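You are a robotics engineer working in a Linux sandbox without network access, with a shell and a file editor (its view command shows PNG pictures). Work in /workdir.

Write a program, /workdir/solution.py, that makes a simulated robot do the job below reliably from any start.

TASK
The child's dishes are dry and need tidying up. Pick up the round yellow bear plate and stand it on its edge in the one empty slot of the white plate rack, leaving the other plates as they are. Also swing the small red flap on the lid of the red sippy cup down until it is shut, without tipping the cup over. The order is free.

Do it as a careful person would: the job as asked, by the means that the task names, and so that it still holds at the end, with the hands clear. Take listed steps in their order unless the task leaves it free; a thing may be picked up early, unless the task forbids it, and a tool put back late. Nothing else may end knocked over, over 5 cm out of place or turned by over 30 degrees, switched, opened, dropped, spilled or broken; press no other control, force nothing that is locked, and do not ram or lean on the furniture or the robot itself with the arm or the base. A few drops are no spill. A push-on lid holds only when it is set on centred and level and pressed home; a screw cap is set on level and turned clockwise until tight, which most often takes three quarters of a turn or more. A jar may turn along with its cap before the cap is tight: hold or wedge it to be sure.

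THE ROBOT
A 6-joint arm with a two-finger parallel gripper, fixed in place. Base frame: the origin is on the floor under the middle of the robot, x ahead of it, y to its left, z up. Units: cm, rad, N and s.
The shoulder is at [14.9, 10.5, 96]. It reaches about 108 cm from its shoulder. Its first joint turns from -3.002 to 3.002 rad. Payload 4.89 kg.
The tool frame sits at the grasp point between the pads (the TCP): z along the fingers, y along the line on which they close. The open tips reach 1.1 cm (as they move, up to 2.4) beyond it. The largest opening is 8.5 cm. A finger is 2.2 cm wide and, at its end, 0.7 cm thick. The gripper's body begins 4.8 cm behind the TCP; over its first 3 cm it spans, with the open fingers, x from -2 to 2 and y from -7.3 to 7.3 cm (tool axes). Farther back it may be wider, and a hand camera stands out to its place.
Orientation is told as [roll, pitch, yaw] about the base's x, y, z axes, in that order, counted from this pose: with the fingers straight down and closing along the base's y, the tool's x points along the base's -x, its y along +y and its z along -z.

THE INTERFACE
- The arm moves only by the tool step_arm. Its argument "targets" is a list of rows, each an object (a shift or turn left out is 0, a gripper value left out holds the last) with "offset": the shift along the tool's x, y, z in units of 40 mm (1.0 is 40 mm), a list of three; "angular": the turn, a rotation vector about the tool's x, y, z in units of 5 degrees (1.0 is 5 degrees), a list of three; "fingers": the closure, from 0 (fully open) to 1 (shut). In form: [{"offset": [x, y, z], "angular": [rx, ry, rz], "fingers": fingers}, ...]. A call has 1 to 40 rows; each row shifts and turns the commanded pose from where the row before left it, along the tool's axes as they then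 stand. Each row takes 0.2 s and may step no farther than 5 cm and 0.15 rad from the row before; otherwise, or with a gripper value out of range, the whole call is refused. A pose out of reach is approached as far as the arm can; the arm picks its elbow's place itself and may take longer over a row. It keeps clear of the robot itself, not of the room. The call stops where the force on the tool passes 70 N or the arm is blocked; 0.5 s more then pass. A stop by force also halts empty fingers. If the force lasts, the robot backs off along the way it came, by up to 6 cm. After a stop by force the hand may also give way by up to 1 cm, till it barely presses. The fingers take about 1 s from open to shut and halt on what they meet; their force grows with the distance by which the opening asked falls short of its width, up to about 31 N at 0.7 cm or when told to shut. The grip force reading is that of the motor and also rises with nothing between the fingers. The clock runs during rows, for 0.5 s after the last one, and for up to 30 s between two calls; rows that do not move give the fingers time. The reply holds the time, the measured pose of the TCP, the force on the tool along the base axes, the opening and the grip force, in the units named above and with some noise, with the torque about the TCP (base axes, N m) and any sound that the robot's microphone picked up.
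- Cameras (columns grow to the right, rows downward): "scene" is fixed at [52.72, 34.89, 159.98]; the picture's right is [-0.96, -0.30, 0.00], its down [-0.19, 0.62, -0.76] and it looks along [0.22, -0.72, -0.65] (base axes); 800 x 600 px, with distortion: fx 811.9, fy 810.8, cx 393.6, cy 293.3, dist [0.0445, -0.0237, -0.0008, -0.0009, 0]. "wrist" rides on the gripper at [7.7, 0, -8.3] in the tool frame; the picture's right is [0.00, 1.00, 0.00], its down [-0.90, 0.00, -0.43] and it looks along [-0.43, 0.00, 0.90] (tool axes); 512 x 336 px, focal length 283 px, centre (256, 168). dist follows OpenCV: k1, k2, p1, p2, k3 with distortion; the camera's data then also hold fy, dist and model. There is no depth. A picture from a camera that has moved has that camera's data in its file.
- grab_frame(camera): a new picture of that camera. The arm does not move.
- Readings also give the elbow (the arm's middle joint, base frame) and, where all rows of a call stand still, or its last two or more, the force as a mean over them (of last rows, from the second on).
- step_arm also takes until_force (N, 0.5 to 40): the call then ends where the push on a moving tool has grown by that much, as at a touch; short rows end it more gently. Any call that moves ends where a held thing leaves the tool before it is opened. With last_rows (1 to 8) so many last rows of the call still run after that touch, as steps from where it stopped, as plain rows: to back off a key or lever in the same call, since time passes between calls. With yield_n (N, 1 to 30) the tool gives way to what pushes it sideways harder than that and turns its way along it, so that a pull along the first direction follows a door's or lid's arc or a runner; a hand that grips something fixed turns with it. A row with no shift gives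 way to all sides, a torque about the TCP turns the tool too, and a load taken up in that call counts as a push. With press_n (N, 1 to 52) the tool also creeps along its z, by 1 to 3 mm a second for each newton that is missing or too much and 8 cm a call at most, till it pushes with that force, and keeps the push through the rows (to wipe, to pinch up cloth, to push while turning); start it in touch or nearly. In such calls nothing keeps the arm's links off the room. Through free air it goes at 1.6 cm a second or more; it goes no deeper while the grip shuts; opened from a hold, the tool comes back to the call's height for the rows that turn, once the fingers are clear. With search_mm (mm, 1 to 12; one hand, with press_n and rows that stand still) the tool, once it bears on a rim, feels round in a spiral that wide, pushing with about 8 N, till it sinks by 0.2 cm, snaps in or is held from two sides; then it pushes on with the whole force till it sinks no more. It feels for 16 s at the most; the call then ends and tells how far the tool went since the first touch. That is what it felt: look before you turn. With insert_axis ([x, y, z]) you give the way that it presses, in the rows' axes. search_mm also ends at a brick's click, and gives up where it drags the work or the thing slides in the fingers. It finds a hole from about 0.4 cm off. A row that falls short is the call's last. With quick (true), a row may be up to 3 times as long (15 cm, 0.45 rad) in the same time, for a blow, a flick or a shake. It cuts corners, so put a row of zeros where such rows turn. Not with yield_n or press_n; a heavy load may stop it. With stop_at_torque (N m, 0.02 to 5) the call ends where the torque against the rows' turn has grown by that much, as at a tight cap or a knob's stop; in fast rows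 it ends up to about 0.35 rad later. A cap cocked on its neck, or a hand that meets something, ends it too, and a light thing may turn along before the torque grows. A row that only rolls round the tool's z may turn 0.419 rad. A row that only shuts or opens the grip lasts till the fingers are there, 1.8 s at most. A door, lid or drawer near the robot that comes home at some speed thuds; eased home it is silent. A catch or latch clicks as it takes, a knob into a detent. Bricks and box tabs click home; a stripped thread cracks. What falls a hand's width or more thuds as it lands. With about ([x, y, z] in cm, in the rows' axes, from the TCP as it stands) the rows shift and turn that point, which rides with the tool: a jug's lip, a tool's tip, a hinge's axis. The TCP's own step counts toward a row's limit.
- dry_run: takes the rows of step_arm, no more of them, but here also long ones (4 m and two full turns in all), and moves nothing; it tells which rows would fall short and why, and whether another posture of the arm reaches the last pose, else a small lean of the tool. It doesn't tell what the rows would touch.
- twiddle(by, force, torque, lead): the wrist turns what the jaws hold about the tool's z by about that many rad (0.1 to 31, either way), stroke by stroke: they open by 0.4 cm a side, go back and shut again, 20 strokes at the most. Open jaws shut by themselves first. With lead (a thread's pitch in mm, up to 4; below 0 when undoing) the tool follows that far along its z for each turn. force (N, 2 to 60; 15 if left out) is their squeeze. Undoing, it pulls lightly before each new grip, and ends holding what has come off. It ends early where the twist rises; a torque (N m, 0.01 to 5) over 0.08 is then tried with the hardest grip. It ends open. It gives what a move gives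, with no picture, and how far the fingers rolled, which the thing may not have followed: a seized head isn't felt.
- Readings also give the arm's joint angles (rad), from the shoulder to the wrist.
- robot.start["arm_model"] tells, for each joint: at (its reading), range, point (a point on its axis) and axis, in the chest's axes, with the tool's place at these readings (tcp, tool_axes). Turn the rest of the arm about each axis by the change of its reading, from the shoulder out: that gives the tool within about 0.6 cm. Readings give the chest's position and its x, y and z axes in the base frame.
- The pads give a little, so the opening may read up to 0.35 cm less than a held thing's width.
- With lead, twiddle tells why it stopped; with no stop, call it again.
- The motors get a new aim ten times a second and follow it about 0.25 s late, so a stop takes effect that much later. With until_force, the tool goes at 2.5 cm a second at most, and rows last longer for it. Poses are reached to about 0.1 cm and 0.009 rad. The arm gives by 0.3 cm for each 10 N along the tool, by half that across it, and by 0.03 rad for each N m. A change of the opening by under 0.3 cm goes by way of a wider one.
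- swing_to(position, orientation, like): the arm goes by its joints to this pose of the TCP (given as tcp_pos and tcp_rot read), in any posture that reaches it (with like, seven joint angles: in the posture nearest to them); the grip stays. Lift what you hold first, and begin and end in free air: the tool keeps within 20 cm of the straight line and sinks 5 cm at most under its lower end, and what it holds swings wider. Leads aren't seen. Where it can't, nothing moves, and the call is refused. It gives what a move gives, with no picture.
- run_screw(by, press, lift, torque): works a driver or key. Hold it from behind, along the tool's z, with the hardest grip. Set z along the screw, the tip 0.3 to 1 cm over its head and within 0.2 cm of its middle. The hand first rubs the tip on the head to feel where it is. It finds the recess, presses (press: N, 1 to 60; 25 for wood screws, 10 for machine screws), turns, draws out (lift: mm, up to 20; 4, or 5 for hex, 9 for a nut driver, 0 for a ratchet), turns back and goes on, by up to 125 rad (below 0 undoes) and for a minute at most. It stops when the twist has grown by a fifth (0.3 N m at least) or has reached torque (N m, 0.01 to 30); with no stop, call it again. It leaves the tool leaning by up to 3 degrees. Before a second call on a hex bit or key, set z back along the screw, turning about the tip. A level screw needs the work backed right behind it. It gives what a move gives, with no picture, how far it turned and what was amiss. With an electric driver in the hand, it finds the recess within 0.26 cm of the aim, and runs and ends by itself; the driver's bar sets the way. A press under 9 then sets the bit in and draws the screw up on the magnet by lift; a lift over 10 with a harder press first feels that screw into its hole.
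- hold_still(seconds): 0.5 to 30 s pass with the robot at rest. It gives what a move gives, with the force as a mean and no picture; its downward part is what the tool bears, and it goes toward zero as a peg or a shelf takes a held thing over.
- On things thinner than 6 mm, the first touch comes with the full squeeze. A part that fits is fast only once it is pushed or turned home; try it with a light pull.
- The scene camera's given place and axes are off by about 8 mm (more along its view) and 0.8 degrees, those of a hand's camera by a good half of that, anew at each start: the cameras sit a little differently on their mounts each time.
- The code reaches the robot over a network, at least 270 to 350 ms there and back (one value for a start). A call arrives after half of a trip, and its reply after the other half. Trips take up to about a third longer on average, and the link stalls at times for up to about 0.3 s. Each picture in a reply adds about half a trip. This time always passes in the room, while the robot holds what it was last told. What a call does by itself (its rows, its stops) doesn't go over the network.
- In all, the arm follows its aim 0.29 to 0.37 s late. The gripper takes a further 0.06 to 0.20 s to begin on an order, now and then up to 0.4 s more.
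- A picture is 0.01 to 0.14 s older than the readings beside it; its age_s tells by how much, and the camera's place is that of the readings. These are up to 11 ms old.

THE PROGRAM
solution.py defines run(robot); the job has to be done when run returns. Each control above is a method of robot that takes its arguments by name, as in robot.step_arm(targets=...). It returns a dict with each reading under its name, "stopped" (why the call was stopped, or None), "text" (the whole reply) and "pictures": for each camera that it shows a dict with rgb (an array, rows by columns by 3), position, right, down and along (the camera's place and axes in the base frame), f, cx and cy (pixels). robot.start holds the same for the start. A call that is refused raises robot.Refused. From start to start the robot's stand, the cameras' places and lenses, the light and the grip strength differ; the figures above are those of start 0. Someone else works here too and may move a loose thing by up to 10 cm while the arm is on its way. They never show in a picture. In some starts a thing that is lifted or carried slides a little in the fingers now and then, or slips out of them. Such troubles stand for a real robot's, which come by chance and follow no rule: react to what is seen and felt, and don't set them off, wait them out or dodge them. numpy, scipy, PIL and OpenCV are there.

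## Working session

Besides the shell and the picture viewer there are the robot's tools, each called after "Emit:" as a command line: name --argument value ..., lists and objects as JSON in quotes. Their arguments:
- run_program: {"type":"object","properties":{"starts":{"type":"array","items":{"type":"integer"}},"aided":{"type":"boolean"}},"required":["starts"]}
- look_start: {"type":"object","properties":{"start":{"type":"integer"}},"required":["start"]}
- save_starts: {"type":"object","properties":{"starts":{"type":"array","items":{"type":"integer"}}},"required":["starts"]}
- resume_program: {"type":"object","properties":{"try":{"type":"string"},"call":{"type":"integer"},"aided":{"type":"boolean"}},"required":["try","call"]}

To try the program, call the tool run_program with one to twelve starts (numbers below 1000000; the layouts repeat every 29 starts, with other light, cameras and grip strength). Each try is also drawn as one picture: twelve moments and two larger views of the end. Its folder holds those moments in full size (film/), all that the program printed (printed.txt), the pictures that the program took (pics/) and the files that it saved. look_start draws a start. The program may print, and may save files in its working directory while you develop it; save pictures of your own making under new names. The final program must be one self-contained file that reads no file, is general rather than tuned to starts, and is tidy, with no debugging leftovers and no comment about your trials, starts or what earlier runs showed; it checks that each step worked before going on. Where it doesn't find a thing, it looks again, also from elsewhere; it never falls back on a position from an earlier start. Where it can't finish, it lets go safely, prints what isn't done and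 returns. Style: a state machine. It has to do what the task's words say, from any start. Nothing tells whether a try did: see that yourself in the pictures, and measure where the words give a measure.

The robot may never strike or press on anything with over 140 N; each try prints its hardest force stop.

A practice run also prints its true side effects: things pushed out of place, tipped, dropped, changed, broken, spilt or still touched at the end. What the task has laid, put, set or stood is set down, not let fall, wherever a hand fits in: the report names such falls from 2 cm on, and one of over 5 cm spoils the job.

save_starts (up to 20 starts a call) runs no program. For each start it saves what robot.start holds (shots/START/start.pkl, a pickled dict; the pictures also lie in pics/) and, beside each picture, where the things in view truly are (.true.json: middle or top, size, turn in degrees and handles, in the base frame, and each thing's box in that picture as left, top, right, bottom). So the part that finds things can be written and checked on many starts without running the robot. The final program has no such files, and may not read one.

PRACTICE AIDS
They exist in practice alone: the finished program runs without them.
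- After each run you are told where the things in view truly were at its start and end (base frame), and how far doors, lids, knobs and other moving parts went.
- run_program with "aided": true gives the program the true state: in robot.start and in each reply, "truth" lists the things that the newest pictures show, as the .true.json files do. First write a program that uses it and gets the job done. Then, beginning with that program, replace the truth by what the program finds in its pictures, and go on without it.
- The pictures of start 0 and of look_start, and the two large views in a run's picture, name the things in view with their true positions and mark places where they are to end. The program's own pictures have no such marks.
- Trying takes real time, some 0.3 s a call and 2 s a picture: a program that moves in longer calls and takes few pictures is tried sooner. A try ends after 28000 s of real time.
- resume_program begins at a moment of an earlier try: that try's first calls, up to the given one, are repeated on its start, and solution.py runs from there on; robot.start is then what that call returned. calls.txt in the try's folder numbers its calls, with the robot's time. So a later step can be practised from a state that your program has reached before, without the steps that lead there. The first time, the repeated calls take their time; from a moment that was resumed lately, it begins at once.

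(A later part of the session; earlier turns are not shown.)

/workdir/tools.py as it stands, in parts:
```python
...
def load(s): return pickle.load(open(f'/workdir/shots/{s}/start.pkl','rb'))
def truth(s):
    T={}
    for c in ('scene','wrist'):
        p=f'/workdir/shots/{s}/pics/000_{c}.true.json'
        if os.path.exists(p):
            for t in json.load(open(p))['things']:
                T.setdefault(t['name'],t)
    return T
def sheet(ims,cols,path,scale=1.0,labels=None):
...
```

```bash
cd /workdir && ls && cat lib.py && cat e6.py && cat mk.sh && cat tools.py
```

```text
ba.py
cal0.py
e1.py
e2.py
e3.py
e4.py
e5.py
e6.py
kin.py
lib.py
mk.sh
pics
runs
shots
solution.py
start0
tmp
tools.py
import numpy as np, pickle, time
from scipy.spatial.transform import Rotation as Rot
LOG=open('moves.txt','w',buffering=1)
R0=np.diag([-1.,1,-1])
def rpy2R(r): return Rot.from_euler('xyz',r).as_matrix()@R0
def R2rpy(R): return Rot.from_matrix(R@R0.T).as_euler('xyz')
def unit(v): v=np.asarray(v,float); return v/np.linalg.norm(v)
def rot(axis,deg): return Rot.from_rotvec(unit(axis)*np.radians(deg)).as_matrix()
CAM=np.array([7.7,0,-8.3]); CAMR=np.array([[0,1,0],[-0.903,0,-0.429],[-0.429,0,0.903]]).T
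def look_pose(eye,target,down):
    a=unit(np.subtract(target,eye)); d=unit(np.asarray(down,float)-a*np.dot(a,down)); r=np.cross(d,a)
    R=Rot.from_matrix(np.c_[r,d,a]@CAMR.T).as_matrix()
    return np.asarray(eye)-R@CAM,R
class Arm:
    def __init__(s,robot):
        s.r=robot; s.log=[]; s.take(robot.start,'start')
    def take(s,rep,tag=''):
        s.rep=rep
        if 'tcp_pos' in rep:
            s.p=np.array(rep['tcp_pos']); s.R=rpy2R(rep['tcp_rot'])
        s.log.append((tag,rep))
        return rep
    def rows(s,path,fingers=None,step=4.0,turn=0.12,start=None):
        p,R=start or (s.p,s.R); rows=[]
        for q,Q in path:
            q=np.asarray(q,float)
            w=Rot.from_matrix(R.T@Q).as_rotvec()
            n=max(1,int(np.ceil(max(np.linalg.norm(q-p)/step,np.linalg.norm(w)/turn))))
            d=(q-p)/n; dR=Rot.from_rotvec(w/n).as_matrix()
            for i in range(n):
                row={'offset':(R.T@d/4).tolist(),'angular':(np.degrees(w/n)/5).tolist()}
                if fingers is not None: row['fingers']=float(fingers)
                rows.append(row); R=R@dR
            p=q
        return rows
    def go(s,p,R=None,fingers=None,step=4.0,turn=0.12,tag='',**kw):
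        R=s.R if R is None else R
        rows=s.rows([(p,R)],fingers,step,turn)
        for i in range(0,len(rows),40):
            rep=s.take(s.r.step_arm(targets=rows[i:i+40],**kw),tag)
            if rep['stopped']: break
        print(tag,np.round(s.p,2),'F',rep['contact_force'],'T',rep['wrist_torque'],'w',rep['width'],rep['grasp_force'],'t',rep['time_s'],(rep['stopped'] or '')[:70],rep.get('heard',''),file=LOG)
        return rep
    def grip(s,f,tag='grip'):
        rep=s.take(s.r.step_arm(targets=[{'fingers':f}]),tag)
        print(tag,rep['width'],rep['grasp_force'],rep['contact_force'],rep['wrist_torque'],rep['tcp_pos'],rep['stopped'],file=LOG); return rep
    def pic(s,cam='wrist',tag='pic'):
        rep=s.r.grab_frame(camera=cam); s.log.append((tag,rep)); return rep
    def save(s): pickle.dump(s.log,open('log.pkl','wb'))
def rim_pose(az,el,flip):
    a=np.radians(az);e=np.radians(el)
    z=np.array([np.cos(a)*np.cos(e),np.sin(a)*np.cos(e),-np.sin(e)])
    x=np.array([np.sin(a),-np.cos(a),0])*flip
    return np.c_[x,np.cross(z,x),z]
def tell(a,tag,names=('yellow bear plate',),cams=('wrist','scene')):
    seen={}
    for c in cams:
        rep=a.pic(c,tag)
        for t in rep.get('truth',{}).get('things',[]) if isinstance(rep.get('truth'),dict) else rep.get('truth',[]):
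            seen[t['name']]=t
    for n in names:
        t=seen.get(n); print('   ',tag,n,t and {k:v for k,v in t.items() if k in('centre','top','yaw','tilt','foot_top_z','now','pivot','axis')})
    return seen
def follow(a,path,tag,**kw):
    rows=a.rows(path,None,4,0.14)
    for i in range(0,len(rows),40):
        rep=a.take(a.r.step_arm(targets=rows[i:i+40],**kw),tag)
        if rep['stopped']: break
    print(tag,np.round(a.p,2),'err',np.round(a.p-path[-1][0],2),'F',rep['contact_force'],'T',rep['wrist_torque'],'w',rep['width'],rep['grasp_force'],'t',rep['time_s'],(rep['stopped'] or '')[:70],rep.get('heard',''),file=LOG)
    return rep
def feel(a,tag):
    r=a.r.hold_still(seconds=0.6); print('   feel',tag,r['mean force'],r['wrist_torque'],r['width'],file=LOG); return np.array(r['mean force'])
def run(robot):
    a=Arm(robot); T={}
    def see(tag,cams=('wrist',)):
        for c in cams:
            rep=a.pic(c,tag)
            for t in rep.get('truth',[]):
                n=t['name']
                if n in('yellow bear plate','sippy cup flap','front plate rack slot','sippy cup lid'):
                    pos=np.array(t.get('centre',t.get('top')))
                    if n not in T or np.abs(pos-T[n][0]).max()>0.15:
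                        print('   TRUTH',tag,n,pos,t.get('yaw'),t.get('tilt'),t.get('now'),'rel',np.round(a.R.T@(pos-a.p),2) if n[0]=='y' else '',file=LOG)
                    T[n]=(pos,t)
    def view(tag,e,t,d,**kw):
        a.go(*look_pose(e,t,d),tag=tag,**kw); see(tag)
    try:
        a.go([a.p[0],a.p[1],max(a.p[2],122)])
        view('ov',(52,-14,134),(84,-17,90),(1,0,0)); see('ov',('scene',))
        if 'front plate rack slot' not in T: print('NO TRUTH'); return
        o=T['front plate rack slot'][0]-[0,0,1.7]
        view('r2',o+(-21,12,28),o+(1,0,10),(0,-1,0))
        view('r1',o+(-22,0,30),o+(1,0,10),(1,0,0))
        view('r3',o+(-21,-9,30),o+(1,0,10),(0,1,0))
        c=T['yellow bear plate'][0]
        view('p1',c+(-20,-4,32),c+(-4,4,0),(0,1,0))
        el=42; R=rim_pose(0,el,1); w=3.2
        def tcp(tip,w): return np.array(tip)-R[:,2]*2.35-R[:,1]*w/2
        c=T['yellow bear plate'][0]
        tip=np.array([c[0]-11.5,c[1],90.5])
        a.go(tcp(tip,w)+[-5,0,14],R,fingers=0.63,tag='pre'); see('p2')
        if np.abs(T['yellow bear plate'][0]-c).max()>0.5: print('MOVED'); see('moved',('scene',))
        c=T['yellow bear plate'][0]; tip=np.array([c[0]-11.5,c[1],90.5])
        a.go(tcp(tip,w)+[0,0,1],R,tag='pre3',until_force=6); see('p3')
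        if np.abs(T['yellow bear plate'][0]-c).max()>0.5: print('MOVED LATE'); see('moved',('scene',)); return
        tip[2]=88.6
        a.go(tcp(tip,w)+[0,0,1.2],R,step=0.6,until_force=4,tag='low')
        a.go(tcp(tip,w),R,step=0.15,until_force=3,tag='touch')
        tip[2]=(a.p+R[:,2]*2.35+R[:,1]*w/2)[2]+0.03; print('tip z',tip[2],file=LOG)
        tip[0]=c[0]-7.2
        a.go(tcp(tip,w),R,step=0.5,until_force=8,tag='slide'); feel(a,'slid')
        follow(a,[(tcp(tip,w),R)],'x')
        a.go(tcp(tip,1.8),R,fingers=1-1.8/8.5,tag='close'); a.go(tcp(tip,0.5),R,fingers=1-.7/8.5,tag='close'); a.grip(1); feel(a,'shut'); see('shut')
        p0=tcp(tip,0.5); h=88.8-p0[2]; rho=9.3
        def lean(phi):
            f=np.radians(phi)
            z=88.85+max((rho+7.3)*np.sin(f)-h*np.cos(f),(rho+9.3)*np.sin(f)-(h+2.0)*np.cos(f))
            return np.array([p0[0]-phi/48,p0[1],z]),rot([0,1,0],phi)@R
        for lo,hi in ((0,16),(16,32),(32,48)):
            follow(a,[lean(f) for f in np.arange(lo+2,hi+1,2)],'tilt%d'%hi); feel(a,'tilt')
        see('tilted')
        p1=a.p.copy(); R1=rot([0,1,0],48)@R
        ease=lambda n:(1-np.cos(np.linspace(0,np.pi,n+1)[1:]))/2
        follow(a,[(p1+t*np.array([-0.5,0,4]),R1) for t in ease(6)],'lift'); see('lifted')
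        p1=a.p.copy(); p2=np.array([c[0]-17,c[1]+4,121.5])
        follow(a,[(p1+(p2-p1)*[t,t*t,t**0.8],R1) for t in ease(16)],'high'); see('high')
        R3=rim_pose(0,48,-1)
        follow(a,[(p2,rot([0,0,1],-180*t)@rot([0,1,0],48+42*t)@R) for t in ease(38)],'roll'); see('rolled')
        p=o+[-1.3,-0.15,37]
        follow(a,[(p2+(p-p2)*[t,t,min(1,3*t)],R3) for t in ease(16)],'over'); see('over',('wrist','scene'))
        if a.rep['width']<0.15: print('LOST'); return
        p[2]=116; a.go(p,R3,step=0.5,until_force=4,tag='down'); see('half')
        p[2]=107; a.go(p,R3,step=0.4,until_force=4,tag='seat'); see('seat'); feel(a,'seat')
        foot=a.p+[0.3,0,-19]; Q=rot([0,1,0],4)
        a.go(foot+Q@(a.p-foot),Q@R3,step=0.3,until_force=3,tag='lean')
        a.grip(0.8); a.go(a.p-a.R[:,2]*7,step=1,tag='back'); a.grip(0)
        view('c2',o+(-21,12,28),o+(1,0,10),(0,-1,0))
        view('c1',o+(-22,0,30),o+(1,0,10),(1,0,0)); see('c1',('scene',))
        f=np.array(T['sippy cup flap'][1]['pivot'])
        view('k1',f+(-12,-7,22),f,(1,0,0),fingers=1)
        f=np.array(T['sippy cup flap'][1]['pivot'])
        view('k2',f+(-13,5,17),f,(1,0,0))
        f=np.array(T['sippy cup flap'][1]['pivot']); ax=unit(T['sippy cup flap'][1]['axis']); d=np.cross(ax,[0,0,1])
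        R=R0
        a.go(f+d*3.2+[0,0,9],R,tag='above'); see('k3')
        if np.abs(np.array(T['sippy cup flap'][1]['pivot'])-f).max()>0.3: print('CUP MOVED LATE'); see('moved',('scene',)); return
        a.go(f+d*3.2+[0,0,3.8],R,step=0.5,until_force=3,tag='behind')
        a.go(f-d*1.3+[0,0,3.7],R,step=0.5,until_force=3,tag='push')
        a.go(f-d*1.6+[0,0,2.0],R,step=0.2,until_force=4,tag='press')
        a.go(f+d*2.0+[0,0,9],R,tag='above'); see('f3')
        view('f2',f+(-13,5,17),f,(1,0,0)); see('end',('scene',))
    finally: a.save()
#!/bin/bash
cat /workdir/lib.py $1 > /workdir/solution.py
import pickle, json, os, numpy as np, cv2
def load(s): return pickle.load(open(f'/workdir/shots/{s}/start.pkl','rb'))
def truth(s):
    T={}
    for c in ('scene','wrist'):
        p=f'/workdir/shots/{s}/pics/000_{c}.true.json'
        if os.path.exists(p):
            for t in json.load(open(p))['things']:
                T.setdefault(t['name'],t)
    return T
def sheet(ims,cols,path,scale=1.0,labels=None):
    h=max(i.shape[0] for i in ims); w=max(i.shape[1] for i in ims)
    rows=(len(ims)+cols-1)//cols
    out=np.zeros((rows*h,cols*w,3),np.uint8)
    for k,i in enumerate(ims):
        i=np.ascontiguousarray(i).copy()
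        if labels: cv2.putText(i,str(labels[k]),(5,25),0,0.9,(0,255,0),2)
        out[k//cols*h:k//cols*h+i.shape[0],k%cols*w:k%cols*w+i.shape[1]]=i
    if scale!=1: out=cv2.resize(out,None,fx=scale,fy=scale,interpolation=cv2.INTER_AREA if scale<1 else cv2.INTER_CUBIC)
    cv2.imwrite(path,out[:,:,::-1])
```

```bash
cd /workdir && cat ba.py && cat kin.py && ls runs && ls runs/009_start1 && ls shots/0 shots/0/pics && cat shots/0/pics/*.true.json | head -120
```

```text
from tools import *
from lib import *
from scipy.optimize import least_squares
def cam(p,h=np.zeros(6)):
    A=np.c_[p['right'],p['down'],p['along']]
    U,_,V=np.linalg.svd(A);A=U@V
    return p['position']+A@h[:3], A@Rot.from_rotvec(h[3:6]).as_matrix()
def proj(p,X,h=np.zeros(6)):
    c,A=cam(p,h); Y=(np.atleast_2d(X)-c)@A
    return Y[:,:2]/Y[:,2:]*p['f']+[p['cx'],p['cy']]
def ray(p,uv,h=np.zeros(6)):
    c,A=cam(p,h); uv=np.atleast_2d(uv)
    d=np.c_[(uv-[p['cx'],p['cy']])/p['f'],np.ones(len(uv))]@A.T
    return c,d/np.linalg.norm(d,axis=1)[:,None]
def matches(P):
    sift=cv2.SIFT_create(contrastThreshold=0.02,enable_precise_upscale=True)
    F=[]
    for p in P:
        g=cv2.cvtColor(p['rgb'],cv2.COLOR_RGB2GRAY)
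        k,d=sift.detectAndCompute(g,None); F.append((np.array([x.pt for x in k]),d))
    M=[]
    for i in range(len(P)):
        for j in range(i):
            if np.linalg.norm(P[i]['position']-P[j]['position'])<3: continue
            m=cv2.BFMatcher().knnMatch(F[i][1],F[j][1],k=2)
            m=[a for a,b in m if a.distance<0.75*b.distance]
            if not m: continue
            a=F[i][0][[x.queryIdx for x in m]];b=F[j][0][[x.trainIdx for x in m]]
            ok=np.linalg.norm(a-b,axis=1)>3
            M.append((i,j,a[ok],b[ok]))
    return M
def epi(P,M,h,off=0):
    r=[]
    for i,j,a,b in M:
        c1,d1=ray(P[i],a+off,h);c2,d2=ray(P[j],b+off,h); t=unit(c2-c1)
        n1=np.cross(t,d1);n2=np.cross(t,d2)
        r.append(np.sum(n1*d2,1)/np.sqrt(np.sum(n1**2,1)+np.sum(n2**2,1))*283)
    return np.concatenate(r)
def calib(P,verbose=True):
    M=matches(P); h=np.zeros(6)
    for sc in (3,1.5,0.7,0.4):
        s=least_squares(lambda h:np.r_[epi(P,M,h),h[:3]/3,h[3:]/0.05],h,loss='cauchy',f_scale=sc); h=s.x
    r=epi(P,M,h)
    if verbose: print(len(r),(abs(r)<1).sum(),np.median(abs(r)),np.round(h[:3],3),np.round(np.degrees(h[3:]),3),'sd',np.round(np.sqrt(np.diag(np.linalg.inv(s.jac.T@s.jac)))*0.4*[1,1,1,57,57,57],3))
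    return h
def tri(obs,h):
    A=np.zeros((3,3));b=np.zeros(3)
    for p,uv in obs:
        c,d=ray(p,uv,h);d=d[0];Q=np.eye(3)-np.outer(d,d);A+=Q;b+=Q@c
    return np.linalg.solve(A,b)
def wrists(run):
    L=pickle.load(open(f'/workdir/runs/{run}/log.pkl','rb'))
    return [r['pictures']['wrist'] for t,r in L if 'wrist' in r.get('pictures',{})]
if __name__=='__main__':
    P=wrists('004_start0')
    h=calib(P); np.save('tmp/h0.npy',h)
    calib(P[:6]);calib(P[5:])
def projs(p,X):
    A=np.c_[p['right'],p['down'],p['along']]
    Y=(np.atleast_2d(X)-p['position'])@A
    K=np.array([[p['f'],0,p['cx']],[0,p['fy'],p['cy']],[0,0,1]])
    return cv2.projectPoints(Y,np.zeros(3),np.zeros(3),K,np.array(p['dist']))[0][:,0]

def plane(pic,o,eu,ev,ur,vr,res,h,grid=1,gam=0.7):
    u,v=np.meshgrid(np.arange(*ur,res),np.arange(*vr,res))
    X=np.array(o)+u.reshape(-1,1)*eu+v.reshape(-1,1)*ev
    uv=proj(pic,X,h).reshape(*u.shape,2).astype(np.float32)
    im=(255*(pic['rgb']/255.)**gam).astype(np.uint8)
    o=cv2.remap(im,uv[...,0],uv[...,1],cv2.INTER_CUBIC)
    for k in range(int(np.ceil(ur[0])),int(ur[1]),grid):
        x=int((k-ur[0])/res);o[::8,x]=(0,0,255);cv2.putText(o,str(k),(x,12),0,0.4,(0,0,255),1)
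    for k in range(int(np.ceil(vr[0])),int(vr[1]),grid):
        x=int((k-vr[0])/res);o[x,::8]=(0,0,255);cv2.putText(o,str(k),(0,x),0,0.4,(0,0,255),1)
    return o
import numpy as np
from scipy.spatial.transform import Rotation as Rot
class Kin:
    def __init__(s,start):
        m=start['arm_model']; s.at=np.array(m['at']); s.pt=np.array(m['point'])+start['chest position']; s.ax=np.array(m['axis'])
        s.rng=np.array(m['range']); s.tcp=np.array(m['tcp'])+start['chest position']; s.axes=np.array(m['tool_axes']).T
    def fk(s,q):
        R=np.eye(3);t=np.zeros(3);pts=[];axs=[]
        for i in range(7):
            p=R@s.pt[i]+t;a=R@s.ax[i];pts.append(p);axs.append(a)
            Q=Rot.from_rotvec(a*(q[i]-s.at[i])).as_matrix()
            R=Q@R;t=Q@(t-p)+p
        return R@s.tcp+t,R@s.axes,np.array(pts),np.array(axs)
    def ik(s,p,R,q):
        q=np.array(q,float)
        for _ in range(100):
            x,A,pts,axs=s.fk(q)
            e=np.r_[p-x,30*Rot.from_matrix(R@A.T).as_rotvec()]
            if np.linalg.norm(e)<1e-3:break
            J=np.r_[np.cross(axs,x-pts).T,30*axs.T]
            dq=J.T@np.linalg.solve(J@J.T+0.5*np.eye(6),e)
            q+=dq*min(1,0.3/abs(dq).max()); q[:6]=np.clip(q,s.rng[:,0],s.rng[:,1])[:6]
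        return q,np.linalg.norm(e)
def rim_pose(az,el,flip):
    """tool z heads along azimuth az (deg), dipping el below level; closing line in the upright plane"""
    a=np.radians(az);e=np.radians(el)
    z=np.array([np.cos(a)*np.cos(e),np.sin(a)*np.cos(e),-np.sin(e)])
    x=np.array([np.sin(a),-np.cos(a),0])*flip
    return np.c_[x,np.cross(z,x),z]
003_start2
004_start0
005_start0
006_start0
007_start0
008_start1
008_start2
008_start3
008_start4
008_start5
008_start6
009_start1
009_start3
009_start7
calls.txt
film
film.png
log.pkl
moves.txt
pics
printed.txt
solution.py
shots/0:
pics
start.pkl

shots/0/pics:
000_scene.json
000_scene.png
000_scene.true.json
000_wrist.json
000_wrist.png
000_wrist.true.json
{"time_s": 0.0, "things": [{"name": "yellow bear plate", "centre": [89.0, -16.0, 89.9], "size": [19.1, 18.6, 2.2], "yaw": -90.0, "tilt": 0, "foot_top_z": [88.8, 91.0], "box": [124, 338, 297, 470]}, {"name": "front plate rack slot", "top": [74.7, -35.9, 89.7], "size": [20.0, 3.6], "yaw": -90.0}, {"name": "sippy cup flap", "centre": [76.6, -2.6, 100.1], "handles": [[77.1, -2.6, 101.5]], "moves": "turns", "axis": [-0.07, 1.0, 0.0], "pivot": [76.2, -2.7, 99.2], "now": 110.0, "shut_open": [0.0, 120.0], "box": [242, 452, 267, 492]}, {"name": "brown eared plate", "centre": [79.3, -36.1, 99.0], "size": [19.1, 19.3, 2.2], "yaw": -90.0, "tilt": 82, "foot_top_z": [89.3, 108.7], "box": [321, 167, 384, 333]}, {"name": "sippy cup lid", "centre": [76.8, -2.6, 95.1], "size": [14.0, 8.8, 7.3], "yaw": -86.0, "tilt": 0, "foot_top_z": [91.5, 98.7], "box": [207, 442, 303, 584]}, {"name": "blue rimmed plate", "centre": [83.5, -35.9, 98.2], "size": [17.8, 17.8, 2.2], "yaw": -90.0, "tilt": 83, "foot_top_z": [89.3, 107.2], "box": [287, 178, 345, 324]}, {"name": "red sippy cup", "centre": [76.8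, -2.6, 93.2], "size": [7.9, 7.7, 8.8], "yaw": -86.0, "tilt": 0, "foot_top_z": [88.8, 97.6], "box": [217, 481, 302, 568]}, {"name": "drying rack rod", "centre": [82.3, -20.9, 88.4], "moves": "turns", "axis": [-1.0, 0.0, 0.0], "pivot": [82.3, -19.9, 88.4], "now": -0.0, "shut_open": [-60.0, 75.0], "box": [135, 351, 448, 443]}, {"name": "drying rack rod", "centre": [82.3, -22.7, 88.4], "moves": "turns", "axis": [-1.0, 0.0, 0.0], "pivot": [82.3, -21.8, 88.4], "now": 0.0, "shut_open": [-60.0, 75.0], "box": [142, 341, 452, 432]}, {"name": "drying rack rod", "centre": [82.3, -19.0, 88.4], "moves": "turns", "axis": [-1.0, 0.0, 0.0], "pivot": [82.3, -18.1, 88.4], "now": 0.0, "shut_open": [-60.0, 75.0], "box": [125, 361, 443, 456]}, {"name": "drying rack rod", "centre": [82.3, -24.6, 88.4], "moves": "turns", "axis": [-1.0, 0.0, 0.0], "pivot": [82.3, -23.6, 88.4], "now": 0.0, "shut_open": [-60.0, 75.0], "box": [150, 331, 455, 417]}, {"name": "drying rack rod", "centre": [82.3, -17.1, 88.4], "moves": "turns", "axis": [-1.0, 0.0, 0.0], "pivot": [82.3, -16.2, 88.4], "now": -0.0, "shut_open": [-60.0, 75.0], "box": [117, 372, 439, 471]}]}{"time_s": 0.0, "things": [{"name": "yellow bear plate", "centre": [89.0, -16.0, 89.9], "size": [19.1, 18.6, 2.2], "yaw": -90.0, "tilt": 0, "foot_top_z": [88.8, 91.0], "box": [234, 253, 334, 325]}, {"name": "front plate rack slot", "top": [74.7, -35.9, 89.7], "size": [20.0, 3.6], "yaw": -90.0}, {"name": "sippy cup flap", "centre": [76.6, -2.6, 100.1], "handles": [[77.1, -2.6, 101.5]], "moves": "turns", "axis": [-0.07, 1.0, 0.0], "pivot": [76.2, -2.7, 99.2], "now": 110.0, "shut_open": [0.0, 120.0]}, {"name": "brown eared plate", "centre": [79.3, -36.1, 99.0], "size": [19.1, 19.3, 2.2], "yaw": -90.0, "tilt": 82, "foot_top_z": [89.3, 108.7], "box": [122, 240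, 222, 336]}, {"name": "sippy cup lid", "centre": [76.8, -2.6, 95.1], "size": [14.0, 8.8, 7.3], "yaw": -86.0, "tilt": 0, "foot_top_z": [91.5, 98.7], "box": [326, 242, 416, 292]}, {"name": "blue rimmed plate", "centre": [83.5, -35.9, 98.2], "size": [17.8, 17.8, 2.2], "yaw": -90.0, "tilt": 83, "foot_top_z": [89.3, 107.2], "box": [197, 292, 221, 336]}, {"name": "red sippy cup", "centre": [76.8, -2.6, 93.2], "size": [7.9, 7.7, 8.8], "yaw": -86.0, "tilt": 0, "foot_top_z": [88.8, 97.6], "box": [340, 220, 386, 262]}, {"name": "drying rack rod", "centre": [82.3, -20.9, 88.4], "moves": "turns", "axis": [-1.0, 0.0, 0.0], "pivot": [82.3, -19.9, 88.4], "now": -0.0, "shut_open": [-60.0, 75.0], "box": [252, 163, 264, 327]}, {"name": "drying rack rod", "centre": [82.3, -22.7, 88.4], "moves": "turns", "axis": [-1.0, 0.0, 0.0], "pivot": [82.3, -21.8, 88.4], "now": 0.0, "shut_open": [-60.0, 75.0], "box": [241, 163, 255, 327]}, {"name": "drying rack rod", "centre": [82.3, -19.0, 88.4], "moves": "turns", "axis": [-1.0, 0.0, 0.0], "pivot": [82.3, -18.1, 88.4], "now": 0.0, "shut_open": [-60.0, 75.0], "box": [263, 163, 276, 327]}, {"name": "drying rack rod", "centre": [82.3, -24.6, 88.4], "moves": "turns", "axis": [-1.0, 0.0, 0.0], "pivot": [82.3, -23.6, 88.4], "now": 0.0, "shut_open": [-60.0, 75.0], "box": [229, 163, 246, 327]}, {"name": "drying rack rod", "centre": [82.3, -17.1, 88.4], "moves": "turns", "axis": [-1.0, 0.0, 0.0], "pivot": [82.3, -16.2, 88.4], "now": -0.0, "shut_open": [-60.0, 75.0], "box": [271, 163, 287, 327]}]}
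```

View /workdir/start0/pics/000_scene.png

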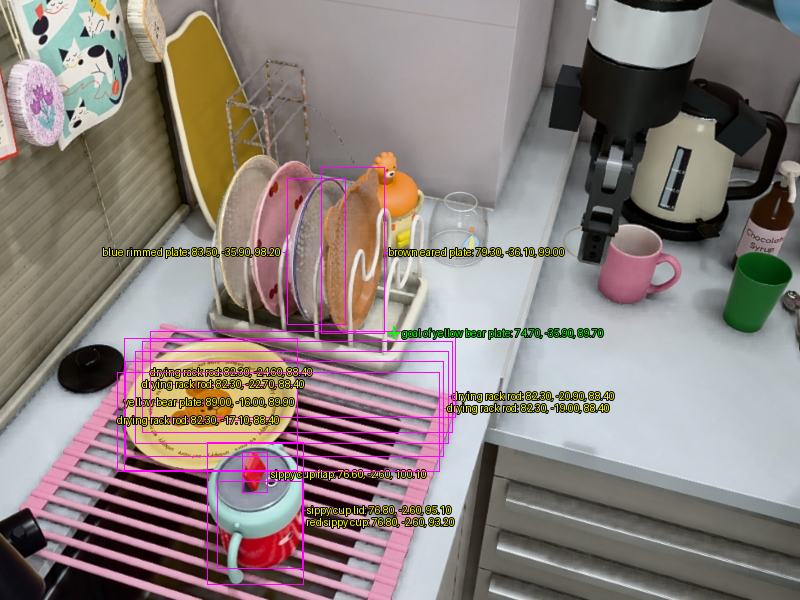

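```bash
cd /workdir && cat > tmp/s1.py <<'E'
import sys; sys.path.insert(0,'/workdir')
from tools import *
ims=[load(s)['pictures']['scene']['rgb'] for s in range(0,20)]
sheet(ims,5,'tmp/a.png',0.5,list(range(20)))
ims=[load(s)['pictures']['scene']['rgb'] for s in range(20,40)]
sheet(ims,5,'tmp/b.png',0.5,list(range(20,40)))
for s in range(40):
    st=load(s); T=truth(s)
    print(s,np.round(st['tcp_pos'],0),np.round(st['tcp_rot'],2),np.round(st['pictures']['scene']['position'],0),st['pictures']['scene']['rgb'].shape,round(st['pictures']['scene']['f']),st['pictures']['wrist']['rgb'].shape,round(st['pictures']['wrist']['f']),T.get('yellow bear plate',{}).get('centre'),T.get('front plate rack slot',{}).get('top'),T.get('sippy cup lid',{}).get('centre'),T.get('sippy cup lid',{}).get('yaw'))
E
python tmp/s1.py
```

```text
0 [ 52. -21. 121.] [0. 0. 0.] [ 53.  35. 160.] (600, 800, 3) 812 (336, 512, 3) 283 [89.0, -16.0, 89.9] [74.7, -35.9, 89.7] [76.8, -2.6, 95.1] -86.0
1 [ 46.  12. 123.] [ 0. -0.  0.] [ 73.  60. 203.] (600, 800, 3) 812 (336, 512, 3) 283 [94.0, -11.0, 89.9] [79.7, -30.9, 89.7] None None
2 [ 50. -26. 124.] [0. 0. 0.] [ 54.  33. 168.] (600, 800, 3) 812 (336, 512, 3) 283 None None None None
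3 [ 41. -30. 118.] [0. 0. 0.] [ 51.  64. 178.] (600, 800, 3) 812 (336, 512, 3) 283 [89.0, -16.0, 89.9] [74.7, -35.9, 89.7] None None
4 [ 45. -25. 125.] [0. 0. 0.] [ 69.  46. 153.] (600, 800, 3) 812 (336, 512, 3) 283 [94.0, -11.0, 89.9] [79.7, -30.9, 89.7] None None
5 [ 54. -16. 121.] [ 0. -0.  0.] [ 43.  40. 156.] (600, 800, 3) 812 (336, 512, 3) 283 [84.0, -11.0, 89.9] [69.7, -30.9, 89.7] [71.8, 2.4, 95.1] -86.0
6 [ 47.   5. 124.] [0. 0. 0.] [ 60.  40. 165.] (600, 800, 3) 812 (336, 512, 3) 283 [89.0, -16.0, 89.9] [74.7, -35.9, 89.7] [76.8, -2.6, 95.1] -86.0
7 [ 57. -16. 116.] [0. 0. 0.] [ 42.  36. 153.] (600, 800, 3) 812 (336, 512, 3) 283 [94.0, -11.0, 89.9] [79.7, -30.9, 89.7] [81.8, 2.4, 95.1] -86.0
8 [ 43.  19. 121.] [0. 0. 0.] [ 53.  50. 166.] (600, 800, 3) 812 (336, 512, 3) 283 [84.0, -11.0, 89.9] [69.7, -30.9, 89.7] [71.8, 2.4, 95.1] -86.0
9 [ 38. -27. 125.] [0. 0. 0.] [ 56.  33. 163.] (600, 800, 3) 812 (336, 512, 3) 283 [89.0, -16.0, 89.9] [74.7, -35.9, 89.7] None None
10 [ 39.  30. 118.] [0. 0. 0.] [ 59.  55. 177.] (600, 800, 3) 735 (336, 512, 3) 283 [94.0, -11.0, 89.9] [79.7, -30.9, 89.7] None None
11 [ 39. -45. 116.] [0. 0. 0.] [ 43.  41. 158.] (600, 800, 3) 812 (336, 512, 3) 283 None None None None
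12 [ 48.  29. 121.] [ 0. -0.  0.] [ 68.  66. 160.] (600, 800, 3) 812 (336, 512, 3) 283 [89.0, -16.0, 89.9] [74.7, -35.9, 89.7] None None
13 [ 32. -31. 115.] [-0.  0.  0.] [ 57.  40. 167.] (600, 800, 3) 794 (336, 512, 3) 283 [94.0, -11.0, 89.9] None None None
14 [ 47.   6. 125.] [-0.  0.  0.] [ 56.  34. 168.] (600, 800, 3) 812 (336, 512, 3) 283 [84.0, -11.0, 89.9] [69.7, -30.9, 89.7] [71.8, 2.4, 95.1] -86.0
15 [ 46. -10. 123.] [-0.  0.  0.] [ 81.  30. 167.] (600, 800, 3) 812 (336, 512, 3) 283 [89.0, -16.0, 89.9] [74.7, -35.9, 89.7] [76.8, -2.6, 95.1] -86.0
16 [ 44. -34. 123.] [0. 0. 0.] [ 72.  45. 159.] (600, 800, 3) 812 (336, 512, 3) 283 [94.0, -11.0, 89.9] [79.7, -30.9, 89.7] None None
17 [ 59. -15. 115.] [0. 0. 0.] [ 57.  29. 172.] (600, 800, 3) 812 (336, 512, 3) 283 [84.0, -11.0, 89.9] [69.7, -30.9, 89.7] [71.8, 2.4, 95.1] -86.0
18 [ 51. -24. 120.] [0. 0. 0.] [ 34.  33. 151.] (600, 800, 3) 812 (336, 512, 3) 283 [89.0, -16.0, 89.9] [74.7, -35.9, 89.7] [76.8, -2.6, 95.1] -86.0
19 [ 47. -31. 122.] [0. 0. 0.] [ 71.  26. 171.] (600, 800, 3) 812 (336, 512, 3) 283 None None None None
20 [ 55. -13. 121.] [0. 0. 0.] [ 43.  41. 155.] (600, 800, 3) 812 (336, 512, 3) 283 [84.0, -11.0, 89.9] [69.7, -30.9, 89.7] [71.8, 2.4, 95.1] -86.0
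21 [ 45.   8. 121.] [0. 0. 0.] [ 50.  26. 176.] (600, 800, 3) 812 (336, 512, 3) 283 [94.0, -11.0, 89.9] [79.7, -30.9, 89.7] [81.8, 2.4, 95.1] -86.0
22 [ 56.  -1. 115.] [0. 0. 0.] [ 89.  25. 172.] (600, 800, 3) 812 (336, 512, 3) 283 [84.0, -11.0, 89.9] [69.7, -30.9, 89.7] [71.8, 2.4, 95.1] -86.0
23 [ 45.  18. 122.] [0. 0. 0.] [ 58.  49. 169.] (600, 800, 3) 812 (336, 512, 3) 283 [94.0, -11.0, 89.9] [79.7, -30.9, 89.7] None None
24 [ 53. -18. 117.] [ 0. -0. -0.] [ 53.  45. 155.] (600, 800, 3) 812 (336, 512, 3) 283 [84.0, -11.0, 89.9] [69.7, -30.9, 89.7] [71.8, 2.4, 95.1] -86.0
25 [ 36.  26. 124.] [0. 0. 0.] [ 59.  63. 169.] (600, 800, 3) 809 (336, 512, 3) 283 [94.0, -11.0, 89.9] [79.7, -30.9, 89.7] None None
26 [ 47. -20. 123.] [-0.  0.  0.] [ 46.  37. 162.] (600, 800, 3) 812 (336, 512, 3) 283 [84.0, -11.0, 89.9] [69.7, -30.9, 89.7] [71.8, 2.4, 95.1] -86.0
27 [ 51. -20. 121.] [0. 0. 0.] [ 60.  61. 188.] (600, 800, 3) 812 (336, 512, 3) 283 [94.0, -11.0, 89.9] [79.7, -30.9, 89.7] [81.8, 2.4, 95.1] -86.0
28 [ 48.  10. 122.] [0. 0. 0.] [ 57.  67. 187.] (600, 800, 3) 812 (336, 512, 3) 283 [84.0, -11.0, 89.9] [69.7, -30.9, 89.7] [71.8, 2.4, 95.1] -86.0
29 [ 42.  22. 121.] [0. 0. 0.] [ 44.  36. 179.] (600, 800, 3) 812 (336, 512, 3) 283 [89.0, -16.0, 89.9] [74.7, -35.9, 89.7] None None
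30 [ 45.  33. 116.] [0. 0. 0.] [ 57.  51. 179.] (600, 800, 3) 812 (336, 512, 3) 283 [94.0, -11.0, 89.9] None None None
31 [ 50.   2. 115.] [0. 0. 0.] [ 49.  45. 152.] (600, 800, 3) 812 (336, 512, 3) 283 [84.0, -11.0, 89.9] [69.7, -30.9, 89.7] [71.8, 2.4, 95.1] -86.0
32 [ 44. -33. 119.] [0. 0. 0.] [ 76.  27. 169.] (600, 800, 3) 812 (336, 512, 3) 283 None None None None
33 [ 46.  18. 115.] [-0.  0.  0.] [ 55.  56. 156.] (600, 800, 3) 812 (336, 512, 3) 283 [94.0, -11.0, 89.9] None [81.8, 2.4, 95.1] -86.0
34 [ 56.  -3. 119.] [0. 0. 0.] [ 61.  45. 157.] (600, 800, 3) 812 (336, 512, 3) 283 [84.0, -11.0, 89.9] [69.7, -30.9, 89.7] [71.8, 2.4, 95.1] -86.0
35 [ 55.  -6. 121.] [0. 0. 0.] [ 66.  67. 181.] (600, 800, 3) 812 (336, 512, 3) 283 [89.0, -16.0, 89.9] [74.7, -35.9, 89.7] [76.8, -2.6, 95.1] -86.0
36 [ 44. -31. 125.] [0. 0. 0.] [ 39.  40. 152.] (600, 800, 3) 812 (336, 512, 3) 283 [94.0, -11.0, 89.9] [79.7, -30.9, 89.7] None None
37 [ 48. -30. 120.] [0. 0. 0.] [ 54.  35. 166.] (600, 800, 3) 812 (336, 512, 3) 283 None None None None
38 [ 42.  20. 121.] [ 0. -0.  0.] [ 64.  53. 167.] (600, 800, 3) 812 (336, 512, 3) 283 [89.0, -16.0, 89.9] [74.7, -35.9, 89.7] None None
39 [ 60.   5. 115.] [0. 0. 0.] [ 79.  81. 165.] (600, 800, 3) 812 (336, 512, 3) 283 [94.0, -11.0, 89.9] [79.7, -30.9, 89.7] [81.8, 2.4, 95.1] -86.0
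```

View /workdir/tmp/a.png

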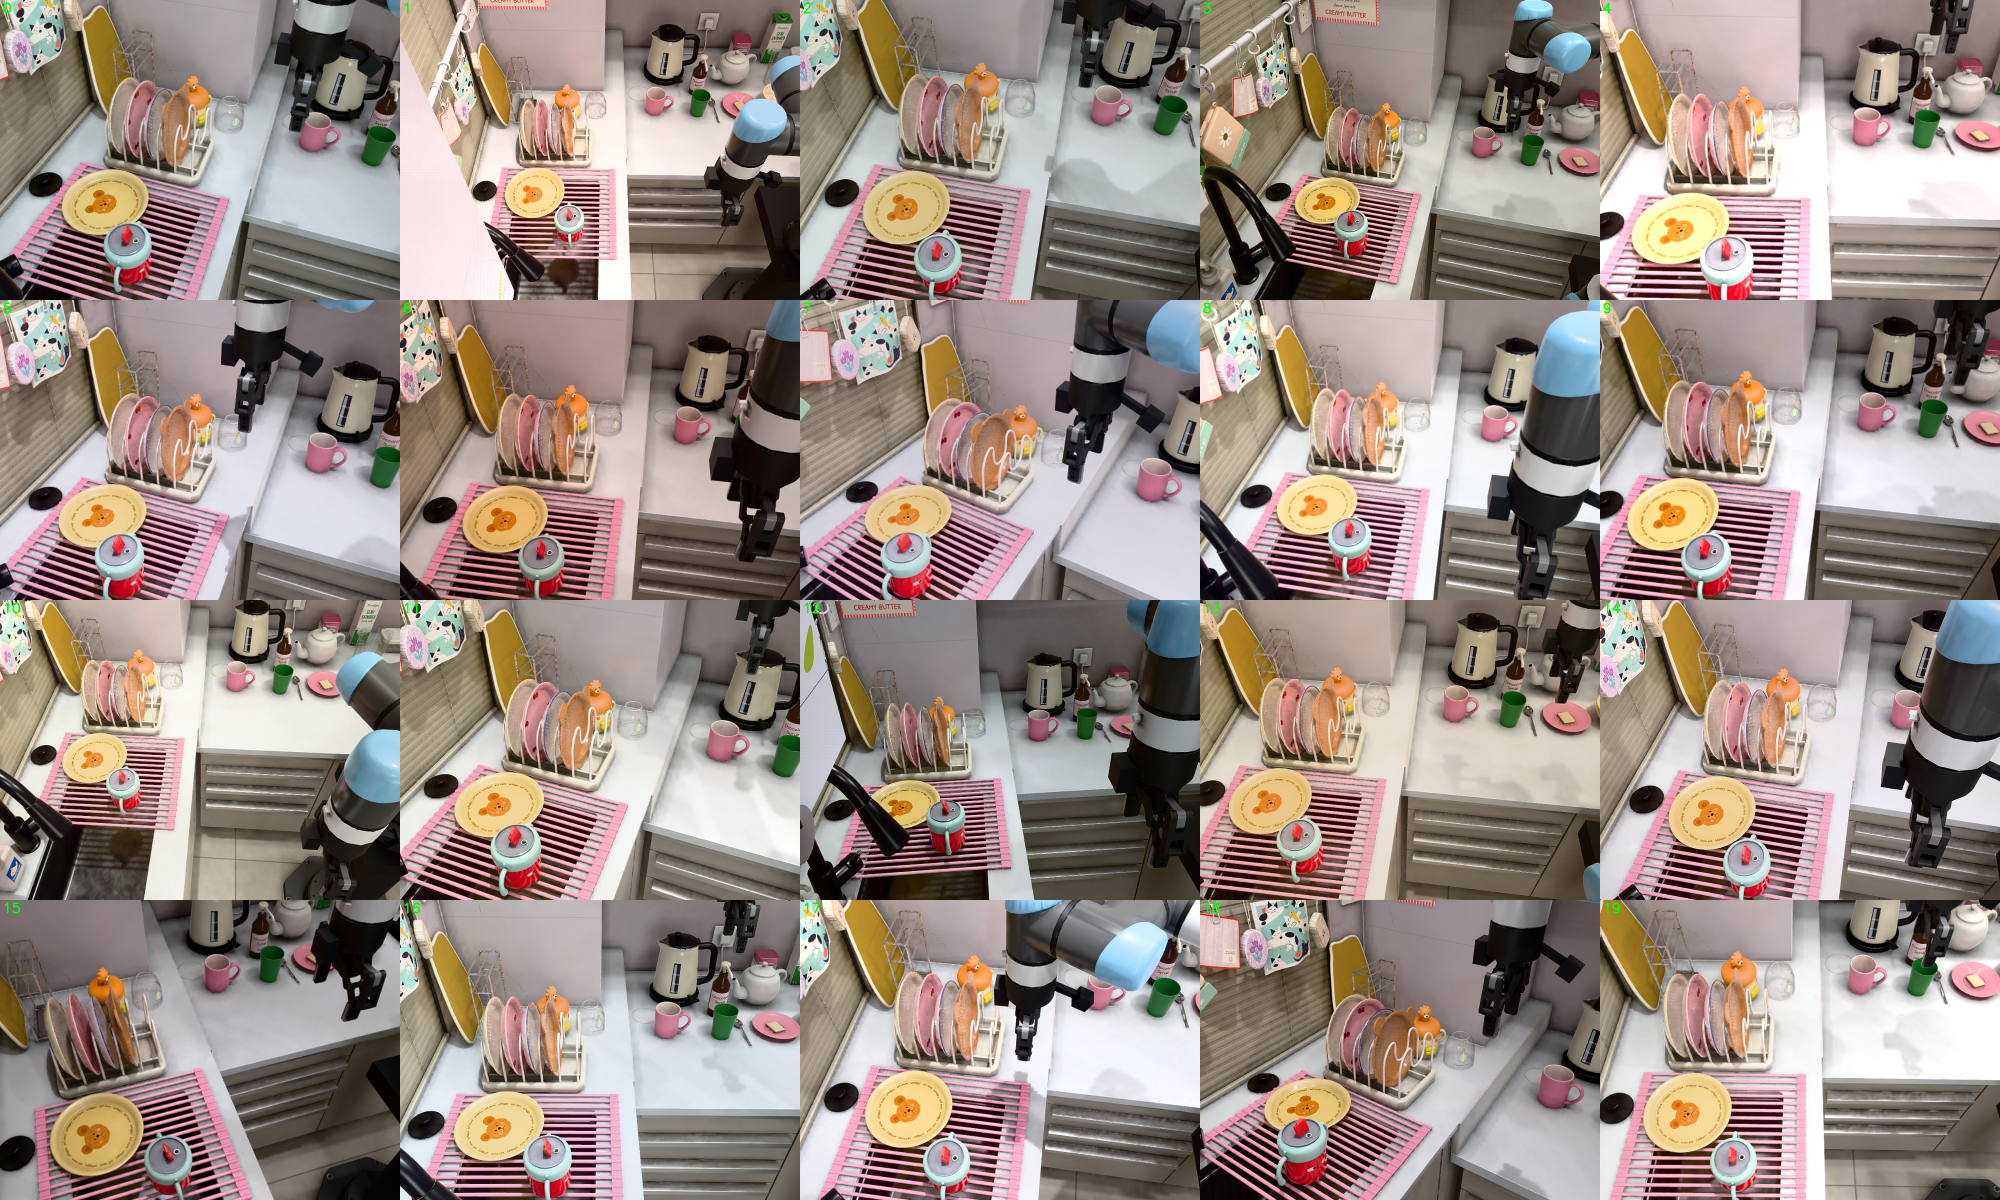

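```bash
cd /workdir && cat > tmp/s2.py <<'E'
import sys; sys.path.insert(0,'/workdir')
from tools import *
ims=[];lab=[]
for run in ['008_start1','008_start2','008_start3','008_start4','008_start5','008_start6','009_start7']:
    L=pickle.load(open(f'runs/{run}/log.pkl','rb'))
    for tag in ('ov','r2','r1','r3'):
        for t,r in L:
            if t==tag and 'wrist' in r.get('pictures',{}):
                ims.append(r['pictures']['wrist']['rgb']); lab.append(run[4:]+tag); break
sheet(ims,4,'tmp/c.png',0.8,lab)
E
python tmp/s2.py
```

```text
(no output)
```

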